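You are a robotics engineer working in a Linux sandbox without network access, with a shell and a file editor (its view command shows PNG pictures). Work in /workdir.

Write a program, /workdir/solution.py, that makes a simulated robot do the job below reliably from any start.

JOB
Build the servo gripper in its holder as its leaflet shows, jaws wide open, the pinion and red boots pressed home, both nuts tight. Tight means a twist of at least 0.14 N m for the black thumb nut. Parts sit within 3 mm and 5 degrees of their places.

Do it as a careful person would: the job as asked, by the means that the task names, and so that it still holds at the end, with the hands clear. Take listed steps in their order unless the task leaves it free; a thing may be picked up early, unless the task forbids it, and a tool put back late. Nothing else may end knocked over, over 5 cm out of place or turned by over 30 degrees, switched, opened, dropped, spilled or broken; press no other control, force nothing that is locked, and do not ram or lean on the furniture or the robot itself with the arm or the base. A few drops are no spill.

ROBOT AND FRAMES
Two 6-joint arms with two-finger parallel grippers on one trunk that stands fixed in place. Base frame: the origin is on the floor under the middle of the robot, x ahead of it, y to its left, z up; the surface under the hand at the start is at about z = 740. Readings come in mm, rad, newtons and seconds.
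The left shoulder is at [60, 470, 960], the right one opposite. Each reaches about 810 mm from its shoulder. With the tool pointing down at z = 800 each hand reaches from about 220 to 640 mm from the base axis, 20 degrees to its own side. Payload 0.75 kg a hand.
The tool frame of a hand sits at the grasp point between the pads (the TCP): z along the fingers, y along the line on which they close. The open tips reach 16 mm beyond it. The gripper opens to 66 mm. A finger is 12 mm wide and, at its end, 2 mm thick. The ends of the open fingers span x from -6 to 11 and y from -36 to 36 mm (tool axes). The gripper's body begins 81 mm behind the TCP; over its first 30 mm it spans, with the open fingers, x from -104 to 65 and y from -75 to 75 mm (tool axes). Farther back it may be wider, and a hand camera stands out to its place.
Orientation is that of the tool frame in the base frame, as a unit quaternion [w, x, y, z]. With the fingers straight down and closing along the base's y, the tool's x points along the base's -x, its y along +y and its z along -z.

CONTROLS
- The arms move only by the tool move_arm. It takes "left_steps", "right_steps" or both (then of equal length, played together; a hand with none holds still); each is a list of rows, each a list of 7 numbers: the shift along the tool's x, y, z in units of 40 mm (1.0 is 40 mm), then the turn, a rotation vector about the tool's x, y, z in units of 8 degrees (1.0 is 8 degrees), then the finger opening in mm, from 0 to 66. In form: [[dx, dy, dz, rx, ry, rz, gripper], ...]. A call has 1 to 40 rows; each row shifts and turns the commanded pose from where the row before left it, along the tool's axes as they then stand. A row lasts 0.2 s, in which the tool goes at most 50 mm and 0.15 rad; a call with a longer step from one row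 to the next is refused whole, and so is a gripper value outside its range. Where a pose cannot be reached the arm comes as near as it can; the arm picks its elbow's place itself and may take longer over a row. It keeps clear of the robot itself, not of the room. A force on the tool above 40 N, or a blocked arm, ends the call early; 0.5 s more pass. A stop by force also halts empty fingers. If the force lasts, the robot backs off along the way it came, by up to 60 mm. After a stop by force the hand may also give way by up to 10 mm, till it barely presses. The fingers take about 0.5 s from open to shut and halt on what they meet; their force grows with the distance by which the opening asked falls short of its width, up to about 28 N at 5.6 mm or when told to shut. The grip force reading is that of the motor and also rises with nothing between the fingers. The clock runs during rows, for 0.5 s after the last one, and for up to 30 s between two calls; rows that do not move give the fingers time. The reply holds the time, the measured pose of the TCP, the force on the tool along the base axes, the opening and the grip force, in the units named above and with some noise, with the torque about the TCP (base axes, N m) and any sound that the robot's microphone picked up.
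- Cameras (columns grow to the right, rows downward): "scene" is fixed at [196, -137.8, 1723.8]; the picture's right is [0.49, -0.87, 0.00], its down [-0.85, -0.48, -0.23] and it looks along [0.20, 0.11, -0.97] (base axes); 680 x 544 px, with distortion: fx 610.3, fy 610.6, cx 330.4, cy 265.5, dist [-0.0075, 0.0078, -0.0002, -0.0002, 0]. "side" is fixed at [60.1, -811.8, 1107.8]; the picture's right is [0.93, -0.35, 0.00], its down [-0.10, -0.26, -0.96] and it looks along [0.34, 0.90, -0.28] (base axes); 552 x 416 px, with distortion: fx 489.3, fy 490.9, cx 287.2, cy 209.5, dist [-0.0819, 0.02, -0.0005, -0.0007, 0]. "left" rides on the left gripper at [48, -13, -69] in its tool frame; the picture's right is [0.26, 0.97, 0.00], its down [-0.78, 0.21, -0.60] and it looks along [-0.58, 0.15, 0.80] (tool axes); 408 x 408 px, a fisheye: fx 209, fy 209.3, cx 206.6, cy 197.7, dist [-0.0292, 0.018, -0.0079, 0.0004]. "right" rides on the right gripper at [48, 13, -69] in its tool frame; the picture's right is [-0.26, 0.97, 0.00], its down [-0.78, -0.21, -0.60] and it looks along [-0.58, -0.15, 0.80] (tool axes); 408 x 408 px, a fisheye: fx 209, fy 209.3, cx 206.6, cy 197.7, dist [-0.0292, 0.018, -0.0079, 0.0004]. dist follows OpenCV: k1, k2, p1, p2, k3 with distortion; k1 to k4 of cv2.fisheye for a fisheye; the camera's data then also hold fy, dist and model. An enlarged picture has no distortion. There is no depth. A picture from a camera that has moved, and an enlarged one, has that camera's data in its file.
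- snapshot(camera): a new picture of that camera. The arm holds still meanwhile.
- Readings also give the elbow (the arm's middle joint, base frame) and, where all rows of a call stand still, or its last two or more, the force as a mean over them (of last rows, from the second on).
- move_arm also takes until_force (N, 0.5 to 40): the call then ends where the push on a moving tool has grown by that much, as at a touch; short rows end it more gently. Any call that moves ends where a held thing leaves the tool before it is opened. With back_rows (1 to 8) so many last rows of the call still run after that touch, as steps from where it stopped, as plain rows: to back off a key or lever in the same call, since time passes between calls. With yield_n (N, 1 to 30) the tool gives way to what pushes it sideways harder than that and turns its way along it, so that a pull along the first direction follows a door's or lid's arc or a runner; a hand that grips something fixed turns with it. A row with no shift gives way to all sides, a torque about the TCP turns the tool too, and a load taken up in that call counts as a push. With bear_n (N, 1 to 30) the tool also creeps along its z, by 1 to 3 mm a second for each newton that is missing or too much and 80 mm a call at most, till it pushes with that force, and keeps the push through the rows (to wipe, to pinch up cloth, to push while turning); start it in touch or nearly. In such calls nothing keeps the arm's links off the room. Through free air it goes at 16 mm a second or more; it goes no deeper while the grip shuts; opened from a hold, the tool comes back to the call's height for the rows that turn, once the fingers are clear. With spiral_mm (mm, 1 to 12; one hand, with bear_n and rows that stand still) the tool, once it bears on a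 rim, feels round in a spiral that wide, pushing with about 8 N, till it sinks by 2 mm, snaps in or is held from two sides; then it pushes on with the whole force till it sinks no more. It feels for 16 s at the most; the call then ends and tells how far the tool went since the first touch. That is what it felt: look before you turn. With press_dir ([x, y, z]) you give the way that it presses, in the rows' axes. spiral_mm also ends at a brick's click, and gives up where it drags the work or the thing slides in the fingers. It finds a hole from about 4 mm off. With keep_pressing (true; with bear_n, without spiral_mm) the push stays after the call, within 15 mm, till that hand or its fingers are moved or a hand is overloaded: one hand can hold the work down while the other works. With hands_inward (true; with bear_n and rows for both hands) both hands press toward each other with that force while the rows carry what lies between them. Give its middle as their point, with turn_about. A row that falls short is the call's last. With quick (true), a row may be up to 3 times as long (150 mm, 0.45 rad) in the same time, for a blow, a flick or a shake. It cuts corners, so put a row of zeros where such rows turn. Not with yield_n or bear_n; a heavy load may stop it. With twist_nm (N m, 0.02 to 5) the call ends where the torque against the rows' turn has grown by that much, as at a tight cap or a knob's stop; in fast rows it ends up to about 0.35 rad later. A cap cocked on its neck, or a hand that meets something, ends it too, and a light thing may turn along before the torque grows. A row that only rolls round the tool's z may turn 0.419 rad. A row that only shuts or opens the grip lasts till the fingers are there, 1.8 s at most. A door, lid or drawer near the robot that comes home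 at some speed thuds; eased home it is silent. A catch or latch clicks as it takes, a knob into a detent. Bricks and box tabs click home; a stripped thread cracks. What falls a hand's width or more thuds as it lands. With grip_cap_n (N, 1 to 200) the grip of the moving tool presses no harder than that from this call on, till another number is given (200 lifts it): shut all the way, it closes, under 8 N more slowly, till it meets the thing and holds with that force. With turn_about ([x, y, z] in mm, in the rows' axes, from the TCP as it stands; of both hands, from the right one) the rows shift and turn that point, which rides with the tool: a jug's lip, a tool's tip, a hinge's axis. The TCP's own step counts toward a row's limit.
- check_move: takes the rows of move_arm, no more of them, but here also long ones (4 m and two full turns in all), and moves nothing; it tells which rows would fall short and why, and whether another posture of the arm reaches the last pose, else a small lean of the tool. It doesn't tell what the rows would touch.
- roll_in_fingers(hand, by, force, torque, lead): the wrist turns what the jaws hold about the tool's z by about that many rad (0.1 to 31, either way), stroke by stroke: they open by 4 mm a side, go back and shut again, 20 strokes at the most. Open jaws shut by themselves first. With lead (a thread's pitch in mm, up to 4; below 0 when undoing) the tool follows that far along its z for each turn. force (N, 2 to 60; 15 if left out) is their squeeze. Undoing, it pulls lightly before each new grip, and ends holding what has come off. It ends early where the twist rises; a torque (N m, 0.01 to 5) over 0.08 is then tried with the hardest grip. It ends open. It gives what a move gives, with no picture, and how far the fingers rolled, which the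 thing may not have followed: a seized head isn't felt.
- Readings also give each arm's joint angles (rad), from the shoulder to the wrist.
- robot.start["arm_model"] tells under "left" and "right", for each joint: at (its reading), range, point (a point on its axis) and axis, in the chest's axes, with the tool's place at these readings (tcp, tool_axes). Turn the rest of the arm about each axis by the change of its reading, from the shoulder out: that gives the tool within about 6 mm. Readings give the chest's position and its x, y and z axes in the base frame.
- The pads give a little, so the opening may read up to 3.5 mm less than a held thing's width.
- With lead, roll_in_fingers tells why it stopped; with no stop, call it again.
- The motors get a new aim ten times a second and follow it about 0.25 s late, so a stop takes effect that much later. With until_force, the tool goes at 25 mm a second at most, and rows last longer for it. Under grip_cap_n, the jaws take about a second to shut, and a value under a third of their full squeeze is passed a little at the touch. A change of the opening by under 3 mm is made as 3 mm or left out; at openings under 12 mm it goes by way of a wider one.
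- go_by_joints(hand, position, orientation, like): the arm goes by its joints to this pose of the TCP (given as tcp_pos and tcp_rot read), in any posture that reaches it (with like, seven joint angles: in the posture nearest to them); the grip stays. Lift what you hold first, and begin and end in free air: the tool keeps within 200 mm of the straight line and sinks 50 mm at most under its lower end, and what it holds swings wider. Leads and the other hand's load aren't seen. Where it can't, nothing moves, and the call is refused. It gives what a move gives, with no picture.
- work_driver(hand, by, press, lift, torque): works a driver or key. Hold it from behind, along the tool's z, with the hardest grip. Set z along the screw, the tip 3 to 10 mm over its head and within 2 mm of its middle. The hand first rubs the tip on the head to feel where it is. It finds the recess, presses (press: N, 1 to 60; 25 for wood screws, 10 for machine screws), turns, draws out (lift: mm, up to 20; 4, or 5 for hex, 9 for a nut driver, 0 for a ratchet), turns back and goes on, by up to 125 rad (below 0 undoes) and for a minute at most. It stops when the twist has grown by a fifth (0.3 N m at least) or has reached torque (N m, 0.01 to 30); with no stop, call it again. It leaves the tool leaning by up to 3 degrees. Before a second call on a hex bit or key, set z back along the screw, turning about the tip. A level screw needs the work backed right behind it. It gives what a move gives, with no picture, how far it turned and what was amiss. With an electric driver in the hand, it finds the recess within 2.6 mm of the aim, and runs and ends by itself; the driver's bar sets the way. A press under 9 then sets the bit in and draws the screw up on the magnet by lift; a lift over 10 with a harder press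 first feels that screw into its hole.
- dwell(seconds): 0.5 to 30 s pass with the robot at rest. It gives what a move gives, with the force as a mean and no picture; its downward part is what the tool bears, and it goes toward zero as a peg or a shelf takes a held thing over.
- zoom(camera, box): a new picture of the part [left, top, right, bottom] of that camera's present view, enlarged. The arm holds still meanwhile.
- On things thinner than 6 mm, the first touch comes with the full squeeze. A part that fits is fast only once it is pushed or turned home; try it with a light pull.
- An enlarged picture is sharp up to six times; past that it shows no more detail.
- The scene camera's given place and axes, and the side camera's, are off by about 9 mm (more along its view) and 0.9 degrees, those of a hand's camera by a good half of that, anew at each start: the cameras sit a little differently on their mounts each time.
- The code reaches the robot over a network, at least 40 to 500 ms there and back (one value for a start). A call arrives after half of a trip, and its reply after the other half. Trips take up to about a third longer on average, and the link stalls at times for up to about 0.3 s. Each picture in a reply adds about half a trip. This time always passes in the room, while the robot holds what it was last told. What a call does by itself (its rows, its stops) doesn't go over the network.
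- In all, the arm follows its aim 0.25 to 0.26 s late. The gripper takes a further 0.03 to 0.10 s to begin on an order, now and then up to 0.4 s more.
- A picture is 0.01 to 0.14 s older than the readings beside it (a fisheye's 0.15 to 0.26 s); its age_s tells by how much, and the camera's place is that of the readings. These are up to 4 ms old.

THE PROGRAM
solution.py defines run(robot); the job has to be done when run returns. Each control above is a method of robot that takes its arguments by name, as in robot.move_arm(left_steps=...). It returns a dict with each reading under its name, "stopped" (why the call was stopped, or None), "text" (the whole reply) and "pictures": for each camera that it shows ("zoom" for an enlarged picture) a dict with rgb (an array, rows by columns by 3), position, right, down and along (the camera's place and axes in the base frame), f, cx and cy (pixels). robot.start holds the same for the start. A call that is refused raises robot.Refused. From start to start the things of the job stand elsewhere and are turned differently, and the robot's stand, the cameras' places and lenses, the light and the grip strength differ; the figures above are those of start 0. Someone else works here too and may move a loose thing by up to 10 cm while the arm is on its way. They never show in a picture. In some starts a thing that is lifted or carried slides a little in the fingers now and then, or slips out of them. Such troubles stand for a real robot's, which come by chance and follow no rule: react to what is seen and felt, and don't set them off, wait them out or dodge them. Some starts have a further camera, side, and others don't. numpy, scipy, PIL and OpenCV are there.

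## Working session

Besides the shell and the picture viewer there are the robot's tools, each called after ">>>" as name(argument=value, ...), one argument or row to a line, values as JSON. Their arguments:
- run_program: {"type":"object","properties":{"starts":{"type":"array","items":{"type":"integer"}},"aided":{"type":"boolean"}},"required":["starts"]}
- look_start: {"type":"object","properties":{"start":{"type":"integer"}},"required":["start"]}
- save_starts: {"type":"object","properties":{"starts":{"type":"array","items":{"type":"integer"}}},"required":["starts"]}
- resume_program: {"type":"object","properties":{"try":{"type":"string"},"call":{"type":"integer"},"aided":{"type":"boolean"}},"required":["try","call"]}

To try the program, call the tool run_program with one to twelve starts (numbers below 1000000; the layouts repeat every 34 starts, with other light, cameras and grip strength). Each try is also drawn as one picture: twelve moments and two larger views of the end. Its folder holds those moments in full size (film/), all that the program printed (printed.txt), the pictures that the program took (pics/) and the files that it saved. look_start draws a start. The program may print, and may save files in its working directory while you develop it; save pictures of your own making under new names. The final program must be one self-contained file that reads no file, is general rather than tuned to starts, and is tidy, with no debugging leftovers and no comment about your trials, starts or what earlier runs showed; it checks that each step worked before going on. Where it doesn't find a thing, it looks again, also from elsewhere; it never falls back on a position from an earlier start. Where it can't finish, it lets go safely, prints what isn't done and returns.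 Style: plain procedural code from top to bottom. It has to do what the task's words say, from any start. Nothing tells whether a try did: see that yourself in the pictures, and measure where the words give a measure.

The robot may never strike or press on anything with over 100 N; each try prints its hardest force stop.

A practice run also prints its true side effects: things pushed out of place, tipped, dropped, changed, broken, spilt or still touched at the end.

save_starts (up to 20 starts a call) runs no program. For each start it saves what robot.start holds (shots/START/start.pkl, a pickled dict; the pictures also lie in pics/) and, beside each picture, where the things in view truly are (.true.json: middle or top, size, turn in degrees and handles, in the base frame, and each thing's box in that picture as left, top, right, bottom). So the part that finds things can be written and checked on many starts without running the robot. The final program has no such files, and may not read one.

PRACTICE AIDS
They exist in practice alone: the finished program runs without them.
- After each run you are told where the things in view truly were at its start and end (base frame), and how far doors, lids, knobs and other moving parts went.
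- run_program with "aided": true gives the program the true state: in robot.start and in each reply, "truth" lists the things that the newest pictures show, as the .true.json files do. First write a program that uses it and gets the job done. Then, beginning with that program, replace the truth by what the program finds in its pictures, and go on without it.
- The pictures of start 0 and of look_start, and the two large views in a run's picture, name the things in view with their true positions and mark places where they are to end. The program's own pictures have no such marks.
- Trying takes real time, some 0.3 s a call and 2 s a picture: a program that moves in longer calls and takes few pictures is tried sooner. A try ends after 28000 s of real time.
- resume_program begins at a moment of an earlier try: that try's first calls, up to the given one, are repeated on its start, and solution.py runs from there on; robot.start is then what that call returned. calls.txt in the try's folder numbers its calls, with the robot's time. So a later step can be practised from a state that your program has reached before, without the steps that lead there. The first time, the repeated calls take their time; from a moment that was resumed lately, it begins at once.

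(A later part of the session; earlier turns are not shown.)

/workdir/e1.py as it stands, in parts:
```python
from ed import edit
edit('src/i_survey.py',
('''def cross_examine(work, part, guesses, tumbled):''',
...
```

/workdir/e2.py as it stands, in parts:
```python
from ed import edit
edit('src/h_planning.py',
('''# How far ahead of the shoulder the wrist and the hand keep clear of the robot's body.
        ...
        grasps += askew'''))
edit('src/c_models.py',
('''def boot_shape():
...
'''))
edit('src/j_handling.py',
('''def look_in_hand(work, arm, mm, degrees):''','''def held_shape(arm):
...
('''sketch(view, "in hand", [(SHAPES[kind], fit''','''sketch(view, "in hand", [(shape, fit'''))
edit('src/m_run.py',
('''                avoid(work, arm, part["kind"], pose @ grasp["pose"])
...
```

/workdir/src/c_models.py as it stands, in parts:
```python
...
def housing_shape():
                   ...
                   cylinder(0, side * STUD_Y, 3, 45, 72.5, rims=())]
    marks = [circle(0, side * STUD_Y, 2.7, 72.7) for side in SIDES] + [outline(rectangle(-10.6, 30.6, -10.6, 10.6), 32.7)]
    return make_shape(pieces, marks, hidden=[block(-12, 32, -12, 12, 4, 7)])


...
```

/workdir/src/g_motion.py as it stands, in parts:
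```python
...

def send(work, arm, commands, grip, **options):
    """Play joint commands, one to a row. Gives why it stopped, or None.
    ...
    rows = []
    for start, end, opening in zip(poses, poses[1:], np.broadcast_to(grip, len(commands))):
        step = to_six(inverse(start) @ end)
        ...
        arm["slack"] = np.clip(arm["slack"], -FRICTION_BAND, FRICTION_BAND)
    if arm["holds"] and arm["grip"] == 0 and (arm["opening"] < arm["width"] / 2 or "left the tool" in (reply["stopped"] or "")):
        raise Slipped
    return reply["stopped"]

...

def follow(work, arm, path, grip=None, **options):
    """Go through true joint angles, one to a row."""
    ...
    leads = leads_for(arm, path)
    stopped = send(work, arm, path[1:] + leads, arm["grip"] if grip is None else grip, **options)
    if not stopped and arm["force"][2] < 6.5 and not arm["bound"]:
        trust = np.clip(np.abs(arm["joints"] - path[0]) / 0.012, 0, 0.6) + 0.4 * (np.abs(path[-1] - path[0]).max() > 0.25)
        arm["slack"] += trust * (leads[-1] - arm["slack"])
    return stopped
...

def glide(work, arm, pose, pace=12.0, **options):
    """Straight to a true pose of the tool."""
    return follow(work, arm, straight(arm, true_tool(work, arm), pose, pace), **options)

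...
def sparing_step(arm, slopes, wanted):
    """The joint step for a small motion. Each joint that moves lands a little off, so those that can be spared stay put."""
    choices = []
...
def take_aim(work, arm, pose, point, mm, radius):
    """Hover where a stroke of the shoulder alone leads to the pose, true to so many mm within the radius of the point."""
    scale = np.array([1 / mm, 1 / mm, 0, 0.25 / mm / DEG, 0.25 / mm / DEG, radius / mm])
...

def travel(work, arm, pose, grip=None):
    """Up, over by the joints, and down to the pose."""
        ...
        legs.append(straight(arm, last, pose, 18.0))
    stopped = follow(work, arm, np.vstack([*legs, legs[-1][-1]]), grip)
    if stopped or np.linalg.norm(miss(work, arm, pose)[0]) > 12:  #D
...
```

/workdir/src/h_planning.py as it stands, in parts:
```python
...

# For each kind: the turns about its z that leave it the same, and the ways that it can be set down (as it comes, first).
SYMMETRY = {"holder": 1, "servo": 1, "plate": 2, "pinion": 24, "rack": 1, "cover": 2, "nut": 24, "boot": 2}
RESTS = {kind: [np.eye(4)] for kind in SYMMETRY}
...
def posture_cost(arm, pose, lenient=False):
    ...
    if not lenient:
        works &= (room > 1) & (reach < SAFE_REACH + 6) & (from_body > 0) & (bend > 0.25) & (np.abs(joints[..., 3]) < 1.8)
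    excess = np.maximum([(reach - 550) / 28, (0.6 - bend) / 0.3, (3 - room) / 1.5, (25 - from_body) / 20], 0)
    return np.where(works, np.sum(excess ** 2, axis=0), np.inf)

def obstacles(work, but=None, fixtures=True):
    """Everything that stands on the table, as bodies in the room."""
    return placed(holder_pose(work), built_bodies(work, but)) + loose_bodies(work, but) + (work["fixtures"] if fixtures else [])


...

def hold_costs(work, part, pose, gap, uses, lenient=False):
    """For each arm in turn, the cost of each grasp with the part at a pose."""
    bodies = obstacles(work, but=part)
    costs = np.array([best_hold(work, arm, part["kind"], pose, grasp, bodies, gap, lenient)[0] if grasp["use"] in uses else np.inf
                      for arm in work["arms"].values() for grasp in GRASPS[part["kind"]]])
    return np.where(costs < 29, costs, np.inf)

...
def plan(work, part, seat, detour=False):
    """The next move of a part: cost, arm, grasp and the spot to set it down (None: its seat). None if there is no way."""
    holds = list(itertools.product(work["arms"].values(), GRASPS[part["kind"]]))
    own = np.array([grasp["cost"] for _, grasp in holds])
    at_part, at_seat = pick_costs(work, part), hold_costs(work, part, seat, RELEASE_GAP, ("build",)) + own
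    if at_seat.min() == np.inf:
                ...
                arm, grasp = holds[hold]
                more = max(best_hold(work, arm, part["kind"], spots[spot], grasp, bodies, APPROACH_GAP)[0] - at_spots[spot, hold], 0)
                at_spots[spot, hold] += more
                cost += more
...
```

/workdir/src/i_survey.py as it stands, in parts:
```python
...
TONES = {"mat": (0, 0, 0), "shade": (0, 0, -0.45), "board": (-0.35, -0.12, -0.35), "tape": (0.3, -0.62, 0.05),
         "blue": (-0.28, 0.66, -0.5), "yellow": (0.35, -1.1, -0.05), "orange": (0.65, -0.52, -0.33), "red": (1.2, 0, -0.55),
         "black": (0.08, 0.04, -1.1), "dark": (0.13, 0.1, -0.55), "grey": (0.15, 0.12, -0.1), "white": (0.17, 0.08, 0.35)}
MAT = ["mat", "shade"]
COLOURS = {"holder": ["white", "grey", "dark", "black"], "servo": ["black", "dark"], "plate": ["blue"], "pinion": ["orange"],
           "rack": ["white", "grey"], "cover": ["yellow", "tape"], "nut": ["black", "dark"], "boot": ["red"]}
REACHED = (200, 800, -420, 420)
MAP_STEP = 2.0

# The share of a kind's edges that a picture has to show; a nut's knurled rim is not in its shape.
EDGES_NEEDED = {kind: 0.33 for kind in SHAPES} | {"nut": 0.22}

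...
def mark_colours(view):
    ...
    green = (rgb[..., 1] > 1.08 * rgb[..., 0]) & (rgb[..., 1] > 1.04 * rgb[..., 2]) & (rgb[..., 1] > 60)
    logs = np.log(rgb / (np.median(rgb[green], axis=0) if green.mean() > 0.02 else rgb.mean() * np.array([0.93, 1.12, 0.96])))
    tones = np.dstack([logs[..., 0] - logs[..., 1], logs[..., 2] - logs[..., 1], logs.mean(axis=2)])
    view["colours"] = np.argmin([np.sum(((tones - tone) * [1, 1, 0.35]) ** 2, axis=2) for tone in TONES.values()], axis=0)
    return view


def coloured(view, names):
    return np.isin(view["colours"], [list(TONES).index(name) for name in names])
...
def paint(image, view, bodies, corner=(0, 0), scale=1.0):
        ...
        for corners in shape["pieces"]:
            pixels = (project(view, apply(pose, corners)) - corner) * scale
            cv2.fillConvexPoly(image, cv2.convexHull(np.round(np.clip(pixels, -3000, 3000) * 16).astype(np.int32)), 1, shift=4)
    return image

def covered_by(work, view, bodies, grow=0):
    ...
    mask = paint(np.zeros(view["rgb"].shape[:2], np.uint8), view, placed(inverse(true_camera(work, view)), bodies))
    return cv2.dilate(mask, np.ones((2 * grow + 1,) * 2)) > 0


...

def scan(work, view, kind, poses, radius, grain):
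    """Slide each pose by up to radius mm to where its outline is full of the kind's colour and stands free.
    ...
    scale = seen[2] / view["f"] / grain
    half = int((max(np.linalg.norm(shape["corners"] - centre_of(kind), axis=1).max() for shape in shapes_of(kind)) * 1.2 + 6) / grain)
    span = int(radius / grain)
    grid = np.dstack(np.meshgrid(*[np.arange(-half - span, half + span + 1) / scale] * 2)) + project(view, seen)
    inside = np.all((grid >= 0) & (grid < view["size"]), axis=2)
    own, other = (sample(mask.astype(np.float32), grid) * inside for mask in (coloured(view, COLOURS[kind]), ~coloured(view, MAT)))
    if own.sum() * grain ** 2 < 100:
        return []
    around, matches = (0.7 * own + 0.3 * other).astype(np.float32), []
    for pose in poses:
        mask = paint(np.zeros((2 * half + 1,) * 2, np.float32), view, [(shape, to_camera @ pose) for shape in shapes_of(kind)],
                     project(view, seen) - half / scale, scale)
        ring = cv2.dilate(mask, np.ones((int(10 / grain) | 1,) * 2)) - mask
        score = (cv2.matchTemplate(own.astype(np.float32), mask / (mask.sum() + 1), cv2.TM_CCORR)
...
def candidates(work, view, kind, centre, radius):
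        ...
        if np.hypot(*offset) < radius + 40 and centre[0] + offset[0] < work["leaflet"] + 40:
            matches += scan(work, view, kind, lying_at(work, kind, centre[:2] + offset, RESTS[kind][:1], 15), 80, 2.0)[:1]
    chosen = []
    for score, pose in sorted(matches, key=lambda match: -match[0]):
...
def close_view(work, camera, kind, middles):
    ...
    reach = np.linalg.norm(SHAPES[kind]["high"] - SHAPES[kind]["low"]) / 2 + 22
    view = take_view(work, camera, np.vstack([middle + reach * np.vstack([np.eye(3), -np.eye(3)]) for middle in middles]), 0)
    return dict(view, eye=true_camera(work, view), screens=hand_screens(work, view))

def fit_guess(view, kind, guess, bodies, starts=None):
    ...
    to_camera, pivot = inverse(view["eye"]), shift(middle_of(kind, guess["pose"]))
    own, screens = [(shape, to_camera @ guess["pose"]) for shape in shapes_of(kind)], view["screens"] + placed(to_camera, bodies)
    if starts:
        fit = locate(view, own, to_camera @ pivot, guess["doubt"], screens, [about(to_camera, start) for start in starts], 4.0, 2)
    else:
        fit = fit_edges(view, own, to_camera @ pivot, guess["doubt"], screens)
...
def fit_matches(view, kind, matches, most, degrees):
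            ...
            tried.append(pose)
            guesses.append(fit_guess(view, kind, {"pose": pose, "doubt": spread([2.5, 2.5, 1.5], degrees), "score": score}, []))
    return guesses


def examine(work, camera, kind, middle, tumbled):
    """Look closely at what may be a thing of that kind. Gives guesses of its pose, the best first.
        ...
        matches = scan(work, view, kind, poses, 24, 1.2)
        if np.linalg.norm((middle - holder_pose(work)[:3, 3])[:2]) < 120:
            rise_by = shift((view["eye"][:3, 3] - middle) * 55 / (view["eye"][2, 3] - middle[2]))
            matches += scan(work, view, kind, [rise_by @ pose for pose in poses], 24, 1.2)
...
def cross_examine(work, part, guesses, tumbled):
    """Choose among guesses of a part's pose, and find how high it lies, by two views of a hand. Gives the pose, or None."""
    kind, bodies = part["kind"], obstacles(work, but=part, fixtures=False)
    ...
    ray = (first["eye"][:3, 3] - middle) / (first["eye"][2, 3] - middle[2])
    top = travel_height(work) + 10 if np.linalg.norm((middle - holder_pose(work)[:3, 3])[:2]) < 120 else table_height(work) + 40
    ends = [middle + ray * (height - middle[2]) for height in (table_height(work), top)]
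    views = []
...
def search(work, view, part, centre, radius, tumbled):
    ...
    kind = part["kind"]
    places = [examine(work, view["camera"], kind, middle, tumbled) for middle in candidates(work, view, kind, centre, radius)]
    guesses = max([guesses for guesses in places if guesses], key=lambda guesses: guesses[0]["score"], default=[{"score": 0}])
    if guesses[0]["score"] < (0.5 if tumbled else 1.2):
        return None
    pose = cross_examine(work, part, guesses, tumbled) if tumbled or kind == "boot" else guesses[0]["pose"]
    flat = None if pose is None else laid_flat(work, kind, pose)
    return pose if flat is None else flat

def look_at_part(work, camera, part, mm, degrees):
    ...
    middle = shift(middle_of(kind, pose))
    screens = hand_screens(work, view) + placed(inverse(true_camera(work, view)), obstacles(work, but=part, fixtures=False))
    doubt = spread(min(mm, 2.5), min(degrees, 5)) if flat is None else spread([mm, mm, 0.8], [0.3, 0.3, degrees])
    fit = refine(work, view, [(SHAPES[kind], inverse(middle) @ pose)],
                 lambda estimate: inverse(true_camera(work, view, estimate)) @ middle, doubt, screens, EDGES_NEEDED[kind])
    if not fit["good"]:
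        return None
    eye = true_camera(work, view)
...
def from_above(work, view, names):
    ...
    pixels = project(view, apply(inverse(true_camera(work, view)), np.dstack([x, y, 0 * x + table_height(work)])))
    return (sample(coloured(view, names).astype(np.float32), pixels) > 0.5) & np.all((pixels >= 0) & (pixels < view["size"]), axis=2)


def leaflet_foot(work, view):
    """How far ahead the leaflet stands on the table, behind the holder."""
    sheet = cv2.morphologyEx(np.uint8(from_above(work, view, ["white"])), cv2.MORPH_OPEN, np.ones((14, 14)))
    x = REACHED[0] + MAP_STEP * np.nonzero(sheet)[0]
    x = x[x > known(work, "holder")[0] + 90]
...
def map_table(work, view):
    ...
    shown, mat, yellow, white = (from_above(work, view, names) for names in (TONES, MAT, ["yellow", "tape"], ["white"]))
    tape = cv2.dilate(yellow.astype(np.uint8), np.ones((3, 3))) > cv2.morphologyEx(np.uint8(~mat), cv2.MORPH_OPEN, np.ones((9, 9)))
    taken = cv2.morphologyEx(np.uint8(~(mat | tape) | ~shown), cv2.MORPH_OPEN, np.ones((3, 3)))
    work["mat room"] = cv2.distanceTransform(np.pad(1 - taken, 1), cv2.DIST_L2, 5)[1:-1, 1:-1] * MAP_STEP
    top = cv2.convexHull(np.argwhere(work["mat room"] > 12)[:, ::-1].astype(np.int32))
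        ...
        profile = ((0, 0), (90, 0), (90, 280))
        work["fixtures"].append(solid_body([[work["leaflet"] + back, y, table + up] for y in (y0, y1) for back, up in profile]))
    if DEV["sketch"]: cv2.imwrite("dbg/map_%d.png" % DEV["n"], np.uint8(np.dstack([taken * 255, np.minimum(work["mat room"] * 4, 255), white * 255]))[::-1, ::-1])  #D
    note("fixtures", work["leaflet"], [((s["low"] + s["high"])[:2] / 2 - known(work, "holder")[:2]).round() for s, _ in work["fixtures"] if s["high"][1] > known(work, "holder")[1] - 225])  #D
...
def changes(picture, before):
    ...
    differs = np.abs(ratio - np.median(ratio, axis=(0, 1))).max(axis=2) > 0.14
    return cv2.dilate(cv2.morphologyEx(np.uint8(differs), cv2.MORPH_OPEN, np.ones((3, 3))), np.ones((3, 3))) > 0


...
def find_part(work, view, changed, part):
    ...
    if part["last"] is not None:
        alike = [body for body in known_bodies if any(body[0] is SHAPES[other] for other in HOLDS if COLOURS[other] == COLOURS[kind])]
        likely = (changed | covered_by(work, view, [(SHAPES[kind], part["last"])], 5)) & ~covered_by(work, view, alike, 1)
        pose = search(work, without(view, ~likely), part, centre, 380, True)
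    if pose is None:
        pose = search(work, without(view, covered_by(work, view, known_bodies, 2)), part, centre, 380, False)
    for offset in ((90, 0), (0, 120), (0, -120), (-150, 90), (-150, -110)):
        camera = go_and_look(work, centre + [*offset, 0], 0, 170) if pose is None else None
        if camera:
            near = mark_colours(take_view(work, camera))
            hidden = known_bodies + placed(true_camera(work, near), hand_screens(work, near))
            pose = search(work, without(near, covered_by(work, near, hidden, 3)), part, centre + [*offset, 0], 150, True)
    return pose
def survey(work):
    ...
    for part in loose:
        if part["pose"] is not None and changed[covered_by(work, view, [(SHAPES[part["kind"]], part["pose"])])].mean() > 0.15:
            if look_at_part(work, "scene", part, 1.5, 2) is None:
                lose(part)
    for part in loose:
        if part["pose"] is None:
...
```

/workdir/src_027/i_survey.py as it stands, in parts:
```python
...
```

```bash
cd /workdir && rm -rf src_033 && cp -r src src_033 && cat > e3.py <<'EOF'
from ed import edit
edit('src/a_geometry.py',('''def tilt_of(pose):
    return np.arccos(np.clip(pose[2, 2], -1, 1))


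''',''))
edit('src/c_models.py',
('''    marks = [circle(0, side * STUD_Y, 2.7, 72.7) for side in SIDES] + [outline(rectangle(-10.6, 30.6, -10.6, 10.6), 32.7)]
''','''    marks = [circle(0, side * STUD_Y, 2.7, 72.7) for side in SIDES]
    marks.append(outline(rectangle(-10.6, 30.6, -10.6, 10.6), 32.7))
'''))
edit('src/g_motion.py',
('''    if arm["holds"] and arm["grip"] == 0 and (arm["opening"] < arm["width"] / 2 or "left the tool" in (reply["stopped"] or "")):
        raise Slipped
''','''    if arm["holds"] and arm["grip"] == 0:
        if arm["opening"] < arm["width"] / 2 or "left the tool" in (reply["stopped"] or ""):
            raise Slipped
'''),
('''        trust = np.clip(np.abs(arm["joints"] - path[0]) / 0.012, 0, 0.6) + 0.4 * (np.abs(path[-1] - path[0]).max() > 0.25)
''','''        went_far = np.abs(path[-1] - path[0]).max() > 0.25
        trust = np.clip(np.abs(arm["joints"] - path[0]) / 0.012, 0, 0.6) + 0.4 * went_far
'''),
('''"""The joint step for a small motion. Each joint that moves lands a little off, so those that can be spared stay put."""''',
 '''"""The joint step for a small motion. A joint that moves lands a little off, so any that can be spared stays put."""'''),
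('''"""Hover where a stroke of the shoulder alone leads to the pose, true to so many mm within the radius of the point."""''',
 '''"""Hover where a stroke of the shoulder alone leads to the pose, true to so many mm within the radius."""'''),
('def send(work, arm, commands, grip, **options):','def send(work, arm, commands, openings, **options):'),
('np.broadcast_to(grip, len(commands))','np.broadcast_to(openings, len(commands))'),
('def follow(work, arm, path, grip=None, **options):','def follow(work, arm, path, opening=None):'),
('arm["grip"] if grip is None else grip, **options)','arm["grip"] if opening is None else opening)'),
('def glide(work, arm, pose, pace=12.0, **options):','def glide(work, arm, pose, pace, opening=None):'),
('pose, pace), **options)','pose, pace), opening)'),
('def travel(work, arm, pose, grip=None):','def travel(work, arm, pose, opening=None):'),
('legs[-1][-1]]), grip)','legs[-1][-1]]), opening)'),
)
edit('src/h_planning.py',
('''# For each kind: the turns about its z that leave it the same, and the ways that it can be set down (as it comes, first).
''','''# For each kind: how many turns about its z leave it the same, and the ways that it can be set down.
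# The first of these is how it comes.
'''),
('''        works &= (room > 1) & (reach < SAFE_REACH + 6) & (from_body > 0) & (bend > 0.25) & (np.abs(joints[..., 3]) < 1.8)
''','''        works &= (room > 1) & (reach < SAFE_REACH + 6) & (from_body > 0)
        works &= (bend > 0.25) & (np.abs(joints[..., 3]) < 1.8)
'''),
('''    return placed(holder_pose(work), built_bodies(work, but)) + loose_bodies(work, but) + (work["fixtures"] if fixtures else [])
''','''    kit = placed(holder_pose(work), built_bodies(work, but)) + loose_bodies(work, but)
    return kit + work["fixtures"] if fixtures else kit
'''),
('''    costs = np.array([best_hold(work, arm, part["kind"], pose, grasp, bodies, gap, lenient)[0] if grasp["use"] in uses else np.inf
                      for arm in work["arms"].values() for grasp in GRASPS[part["kind"]]])
''','''    costs = np.array([best_hold(work, arm, part["kind"], pose, grasp, bodies, gap, lenient)[0]
                      if grasp["use"] in uses else np.inf for arm, grasp in holds_for(work, part)])
'''),
('''def hold_costs(work, part, pose, gap, uses, lenient=False):
    """For each arm in turn, the cost of each grasp with the part at a pose."""''',
'''def holds_for(work, part):
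    """Each arm with each of the part's grasps."""
    return list(itertools.product(work["arms"].values(), GRASPS[part["kind"]]))


def hold_costs(work, part, pose, gap, uses, lenient=False):
    """The cost of each hold, with the part at a pose."""'''),
('''    """The next move of a part: cost, arm, grasp and the spot to set it down (None: its seat). None if there is no way."""
    holds = list(itertools.product(work["arms"].values(), GRASPS[part["kind"]]))
''','''    """The next move of a part, or None: its cost, arm, grasp and the spot to set the part down (None: its seat)."""
    holds = holds_for(work, part)
'''),
('''                more = max(best_hold(work, arm, part["kind"], spots[spot], grasp, bodies, APPROACH_GAP)[0] - at_spots[spot, hold], 0)
''','''                among_others = best_hold(work, arm, part["kind"], spots[spot], grasp, bodies, APPROACH_GAP)[0]
                more = max(among_others - at_spots[spot, hold], 0)
'''))
edit('src/i_survey.py',
(('''         "blue": (-0.28''','''REACHED = '''),
'''         "blue": (-0.28, 0.66, -0.5), "yellow": (0.35, -1.1, -0.05), "orange": (0.65, -0.52, -0.33),
         "red": (1.2, 0, -0.55), "black": (0.08, 0.04, -1.1), "dark": (0.13, 0.1, -0.55),
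         "grey": (0.15, 0.12, -0.1), "white": (0.17, 0.08, 0.35)}
MAT = ["mat", "shade"]
COLOURS = {"holder": ["white", "grey", "dark", "black"], "servo": ["black", "dark"], "plate": ["blue"],
           "pinion": ["orange"], "rack": ["white", "grey"], "cover": ["yellow", "tape"], "nut": ["black", "dark"],
           "boot": ["red"]}

# The part of the table that the hands reach (from and to x, from and to y), and the step of its map.
'''),
('''    logs = np.log(rgb / (np.median(rgb[green], axis=0) if green.mean() > 0.02 else rgb.mean() * np.array([0.93, 1.12, 0.96])))
''','''    mat = np.median(rgb[green], axis=0) if green.mean() > 0.02 else rgb.mean() * np.array([0.93, 1.12, 0.96])
    logs = np.log(rgb / mat)
'''),
('''    view["colours"] = np.argmin([np.sum(((tones - tone) * [1, 1, 0.35]) ** 2, axis=2) for tone in TONES.values()], axis=0)
''','''    distances = [np.sum(((tones - tone) * [1, 1, 0.35]) ** 2, axis=2) for tone in TONES.values()]
    view["colours"] = np.argmin(distances, axis=0)
'''),
('''            pixels = (project(view, apply(pose, corners)) - corner) * scale
            cv2.fillConvexPoly(image, cv2.convexHull(np.round(np.clip(pixels, -3000, 3000) * 16).astype(np.int32)), 1, shift=4)
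''','''            pixels = np.clip((project(view, apply(pose, corners)) - corner) * scale, -3000, 3000)
            cv2.fillConvexPoly(image, cv2.convexHull(np.round(pixels * 16).astype(np.int32)), 1, shift=4)
'''),
('''    half = int((max(np.linalg.norm(shape["corners"] - centre_of(kind), axis=1).max() for shape in shapes_of(kind)) * 1.2 + 6) / grain)
    span = int(radius / grain)
''','''    size = max(np.linalg.norm(shape["corners"] - centre_of(kind), axis=1).max() for shape in shapes_of(kind))
    half, span = int((size * 1.2 + 6) / grain), int(radius / grain)
'''),
('''    own, other = (sample(mask.astype(np.float32), grid) * inside for mask in (coloured(view, COLOURS[kind]), ~coloured(view, MAT)))
''','''    own, other = (sample(mask.astype(np.float32), grid) * inside
                  for mask in (coloured(view, COLOURS[kind]), ~coloured(view, MAT)))
'''),
('''        mask = paint(np.zeros((2 * half + 1,) * 2, np.float32), view, [(shape, to_camera @ pose) for shape in shapes_of(kind)],
                     project(view, seen) - half / scale, scale)
''','''        mask = paint(np.zeros((2 * half + 1,) * 2, np.float32), view, bodies_of(kind, to_camera @ pose),
                     project(view, seen) - half / scale, scale)
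'''),
('''def scan(work, view''','''def bodies_of(kind, pose):
    return [(shape, pose) for shape in shapes_of(kind)]


def scan(work, view'''),
('''            matches += scan(work, view, kind, lying_at(work, kind, centre[:2] + offset, RESTS[kind][:1], 15), 80, 2.0)[:1]
''','''            poses = lying_at(work, kind, centre[:2] + offset, RESTS[kind][:1], 15)
            matches += scan(work, view, kind, poses, 80, 2.0)[:1]
'''),
('''    view = take_view(work, camera, np.vstack([middle + reach * np.vstack([np.eye(3), -np.eye(3)]) for middle in middles]), 0)
''','''    around = reach * np.vstack([np.eye(3), -np.eye(3)])
    view = take_view(work, camera, np.vstack([middle + around for middle in middles]), 0)
'''),
('''    own, screens = [(shape, to_camera @ guess["pose"]) for shape in shapes_of(kind)], view["screens"] + placed(to_camera, bodies)
    if starts:
        fit = locate(view, own, to_camera @ pivot, guess["doubt"], screens, [about(to_camera, start) for start in starts], 4.0, 2)
''','''    own, screens = bodies_of(kind, to_camera @ guess["pose"]), view["screens"] + placed(to_camera, bodies)
    if starts:
        starts = [about(to_camera, start) for start in starts]
        fit = locate(view, own, to_camera @ pivot, guess["doubt"], screens, starts, 4.0, 2)
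'''),
('''            guesses.append(fit_guess(view, kind, {"pose": pose, "doubt": spread([2.5, 2.5, 1.5], degrees), "score": score}, []))
''','''            guess = {"pose": pose, "doubt": spread([2.5, 2.5, 1.5], degrees), "score": score}
            guesses.append(fit_guess(view, kind, guess, []))
'''),
('''def examine(work, camera, kind, middle, tumbled):''','''def near_holder(work, point):
    """Whether a thing that is seen at this point may lie up on the housing."""
    return np.linalg.norm((point - holder_pose(work)[:3, 3])[:2]) < 120


def examine(work, camera, kind, middle, tumbled):'''),
('''        if np.linalg.norm((middle - holder_pose(work)[:3, 3])[:2]) < 120:
''','''        if near_holder(work, middle):
'''),
('''"""Choose among guesses of a part's pose, and find how high it lies, by two views of a hand. Gives the pose, or None."""''',
 '''"""Choose among guesses of a part's pose and find its height, by two views of a hand. Gives the pose, or None."""'''),
('''    top = travel_height(work) + 10 if np.linalg.norm((middle - holder_pose(work)[:3, 3])[:2]) < 120 else table_height(work) + 40
''','''    top = travel_height(work) + 10 if near_holder(work, middle) else table_height(work) + 40
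'''),
('''    places = [examine(work, view["camera"], kind, middle, tumbled) for middle in candidates(work, view, kind, centre, radius)]
    guesses = max([guesses for guesses in places if guesses], key=lambda guesses: guesses[0]["score"], default=[{"score": 0}])
    if guesses[0]["score"] < (0.5 if tumbled else 1.2):
        return None
''','''    places = [examine(work, view["camera"], kind, middle, tumbled)
              for middle in candidates(work, view, kind, centre, radius)]
    places = [guesses for guesses in places if guesses and guesses[0]["score"] >= (0.5 if tumbled else 1.2)]
    if not places:
        return None
    guesses = max(places, key=lambda guesses: guesses[0]["score"])
'''),
('''    screens = hand_screens(work, view) + placed(inverse(true_camera(work, view)), obstacles(work, but=part, fixtures=False))
''','''    others = obstacles(work, but=part, fixtures=False)
    screens = hand_screens(work, view) + placed(inverse(true_camera(work, view)), others)
'''),
('''                 lambda estimate: inverse(true_camera(work, view, estimate)) @ middle, doubt, screens, EDGES_NEEDED[kind])
''','''                 lambda estimate: inverse(true_camera(work, view, estimate)) @ middle,
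                 doubt, screens, EDGES_NEEDED[kind])
'''),
('''    return (sample(coloured(view, names).astype(np.float32), pixels) > 0.5) & np.all((pixels >= 0) & (pixels < view["size"]), axis=2)
''','''    inside = np.all((pixels >= 0) & (pixels < view["size"]), axis=2)
    return inside & (sample(coloured(view, names).astype(np.float32), pixels) > 0.5)
'''),
('''    tape = cv2.dilate(yellow.astype(np.uint8), np.ones((3, 3))) > cv2.morphologyEx(np.uint8(~mat), cv2.MORPH_OPEN, np.ones((9, 9)))
    taken = cv2.morphologyEx(np.uint8(~(mat | tape) | ~shown), cv2.MORPH_OPEN, np.ones((3, 3)))
''','''    tape = grown(yellow, 3) > opened(~mat, 9)
    taken = opened(~(mat | tape) | ~shown, 3)
'''),
('''    sheet = cv2.morphologyEx(np.uint8(from_above(work, view, ["white"])), cv2.MORPH_OPEN, np.ones((14, 14)))
''','''    sheet = opened(from_above(work, view, ["white"]), 14)
'''),
('''    return cv2.dilate(cv2.morphologyEx(np.uint8(differs), cv2.MORPH_OPEN, np.ones((3, 3))), np.ones((3, 3))) > 0
''','''    return grown(opened(differs, 3), 3) > 0
'''),
('''    return cv2.dilate(mask, np.ones((2 * grow + 1,) * 2)) > 0
''','''    return grown(mask, 2 * grow + 1) > 0
'''),
('''def coloured(view, names):''','''def grown(mask, size):
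    return cv2.dilate(np.uint8(mask), np.ones((size, size)))


def opened(mask, size):
    """The mask without what is narrower than so many pixels."""
    return cv2.morphologyEx(np.uint8(mask), cv2.MORPH_OPEN, np.ones((size, size)))


def coloured(view, names):'''),
('''        work["fixtures"].append(solid_body([[work["leaflet"] + back, y, table + up] for y in (y0, y1) for back, up in profile]))
''','''        corners = [[work["leaflet"] + back, y, table + up] for y in (y0, y1) for back, up in profile]
        work["fixtures"].append(solid_body(corners))
'''),
('''        alike = [body for body in known_bodies if any(body[0] is SHAPES[other] for other in HOLDS if COLOURS[other] == COLOURS[kind])]
        likely = (changed | covered_by(work, view, [(SHAPES[kind], part["last"])], 5)) & ~covered_by(work, view, alike, 1)
''','''        alike = [body for body in known_bodies
                 if any(body[0] is SHAPES[other] for other in HOLDS if COLOURS[other] == COLOURS[kind])]
        likely = changed | covered_by(work, view, bodies_of(kind, part["last"]), 5)
        likely &= ~covered_by(work, view, alike, 1)
'''),
('''        camera = go_and_look(work, centre + [*offset, 0], 0, 170) if pose is None else None
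''','''        place = centre + [*offset, 0]
        camera = go_and_look(work, place, 0, 170) if pose is None else None
'''),
('''part, centre + [*offset, 0], 150, True)''','''part, place, 150, True)'''),
('''        if part["pose"] is not None and changed[covered_by(work, view, [(SHAPES[part["kind"]], part["pose"])])].mean() > 0.15:
            if look_at_part(work, "scene", part, 1.5, 2) is None:
                lose(part)
''','''        if part["pose"] is not None:
            disturbed = changed[covered_by(work, view, bodies_of(part["kind"], part["pose"]))].mean() > 0.15
            if disturbed and look_at_part(work, "scene", part, 1.5, 2) is None:
                lose(part)
'''))
edit('src/j_handling.py',
('''        screens = hand_screens(work, view, load=False) + placed(inverse(true_camera(work, view)) @ holder_pose(work), built_bodies(work))
''','''        screens = hand_screens(work, view, load=False)
        screens += placed(inverse(true_camera(work, view)) @ holder_pose(work), built_bodies(work))
'''),
('6.0, grip=opening)','6.0, opening)'))
edit('src/k_steps.py',
('''    starts = [about(pivot, shift(along, 0, height)) for height in heights for along in ((0, -6, 6) if slides > 2 else (0,))]
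''','''    starts = [about(pivot, shift(along, 0, height))
              for height in heights for along in ((0, -6, 6) if slides > 2 else (0,))]
'''),
('''"""Bring the held part close over its seat. Gives the seat, turned as the hand needs it, or None if it can't go in."""''',
 '''"""Bring the held part close over its seat. Gives the seat, turned as the hand needs it; None if it can't go in."""'''),
('''    part.update(state="built", seat=seat, pose=holder_pose(work) @ seat, snapped=snapped, home=snapped and kind == "pinion")
''','''    part.update(state="built", seat=seat, pose=holder_pose(work) @ seat)
    part.update(snapped=snapped, home=snapped and kind == "pinion")
'''),
('''    choices = [(posture_cost(arm, top @ grasp["pose"]) + 3 * grasp["cost"], arm, grasp) for arm in work["arms"].values() for grasp in grasps]
''','''    choices = [(posture_cost(arm, top @ grasp["pose"]) + 3 * grasp["cost"], arm, grasp)
               for arm in work["arms"].values() for grasp in grasps]
'''),
('''    holds = list(itertools.product(work["arms"].values(), GRASPS[part["kind"]]))
    costs = hold_costs(work, part, holder_pose(work) @ part["seat"], APPROACH_GAP - 1, ("build",)) + [grasp["cost"] for _, grasp in holds]
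''','''    holds, seated = holds_for(work, part), holder_pose(work) @ part["seat"]
    costs = hold_costs(work, part, seated, APPROACH_GAP - 1, ("build",)) + [grasp["cost"] for _, grasp in holds]
'''),
('''    pose = best_hold(work, arm, part["kind"], holder_pose(work) @ part["seat"], grasp, obstacles(work, but=part), APPROACH_GAP - 1)[1]
    in_seat = inverse(holder_pose(work) @ part["seat"]) @ pose @ grasp["pose"]
''','''    pose = best_hold(work, arm, part["kind"], seated, grasp, obstacles(work, but=part), APPROACH_GAP - 1)[1]
    in_seat = inverse(seated) @ pose @ grasp["pose"]
'''))
edit('src/l_nuts.py',
('''    rooms = [depth_outside(FINGERS[1]["solids"], points.reshape(-1, 3) - [0, half, 0]).reshape(len(tools), -1).min(axis=1)
             for half in (width / 2 - 0.5, width / 2 + STROKE_GAP)]
    return np.minimum(*rooms)
''','''    rooms = [depth_outside(FINGERS[1]["solids"], points.reshape(-1, 3) - [0, half, 0])
             for half in (width / 2 - 0.5, width / 2 + STROKE_GAP)]
    return np.minimum(*rooms).reshape(len(tools), -1).min(axis=1)
'''),
('''        choices = [(arm, grasp, stroke_range(work, arm, pose, grasp, room, reach)) for arm in work["arms"].values() for grasp in STROKE_GRASPS]
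''','''        choices = [(arm, grasp, stroke_range(work, arm, pose, grasp, room, reach))
                   for arm in work["arms"].values() for grasp in STROKE_GRASPS]
'''),
('''            arm, grasp, angles = max(choices, key=lambda choice: np.log(min(len(choice[2]), 85)) - 0.2 * choice[1]["cost"])
''','''            merits = [np.log(min(len(angles), 85)) - 0.2 * grasp["cost"] for _, grasp, angles in choices]
            arm, grasp, angles = choices[np.argmax(merits)]
'''),
('''    return np.array([reachable_joints(arm, lifted(pose, (angle - angles[0]) * PITCH / (2 * np.pi)) @ turn_z(angle) @ grasp["pose"])
                     for angle in angles])
''','''    poses = [lifted(pose, (angle - angles[0]) * PITCH / (2 * np.pi)) @ turn_z(angle) for angle in angles]
    return np.array([reachable_joints(arm, turned @ grasp["pose"]) for turned in poses])
'''))
edit('src/m_run.py',
('''            later = dict(work, parts=loose + [{"kind": kind, "state": "built", "seat": seat} for kind, seat in STEPS[:number]])
            cost = pick_costs(later, part).min()
''','''            built_by_then = [{"kind": kind, "state": "built", "seat": seat} for kind, seat in STEPS[:number]]
            cost = pick_costs(dict(work, parts=loose + built_by_then), part).min()
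'''),
('''            first = min(built(work, "nut"), key=lambda part: np.linalg.norm(part["seat"][:3, 3] - STEPS[number - 1][1][:3, 3]))
''','''            first = part_in(work, *STEPS[number - 1])
'''))
EOF
python3 e3.py && python3 build.py && python3 lint.py; grep -n "glide(" src/*.py | grep -v "def glide" | cut -c1-150; grep -n "tilt_of\|grip=" *.py | grep -v "^final\|^e[0-9]\|^lib0" | head
```

```text
2673 lines; over 120: 0
unused top []
src/g_motion.py:145:        return glide(work, arm, pose, pace)
src/g_motion.py:251:        glide(work, arm, at_travel_height(work, arm, start), 18.0)
src/j_handling.py:100:    glide(work, arm, lifted(pose, 24), 6.0, opening)
src/j_handling.py:112:            glide(work, arm, lifted(true_tool(work, arm), 25), 6.0)
src/j_handling.py:115:    glide(work, arm, within_reach(arm, lifted(true_tool(work, arm), 30)), 8.0)
src/j_handling.py:147:    glide(work, arm, within_reach(arm, lifted(start, 40)), 8.0)
src/j_handling.py:203:                    glide(work, arm, within_reach(arm, lifted(true_tool(work, arm), 25)), 6.0)
src/k_steps.py:275:    glide(work, arm, within_reach(arm, lifted(tool, 35)), 8.0)
stress.py:10:        def travel(work,arm,pose,grip=None):
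```

```bash
cd /workdir && (timeout 550 python3 fake.py 14 | tail -3); cp dev_solution.py solution.py; rm -rf src_034; cp -r src src_034
```

```text
The gripper is built.
```

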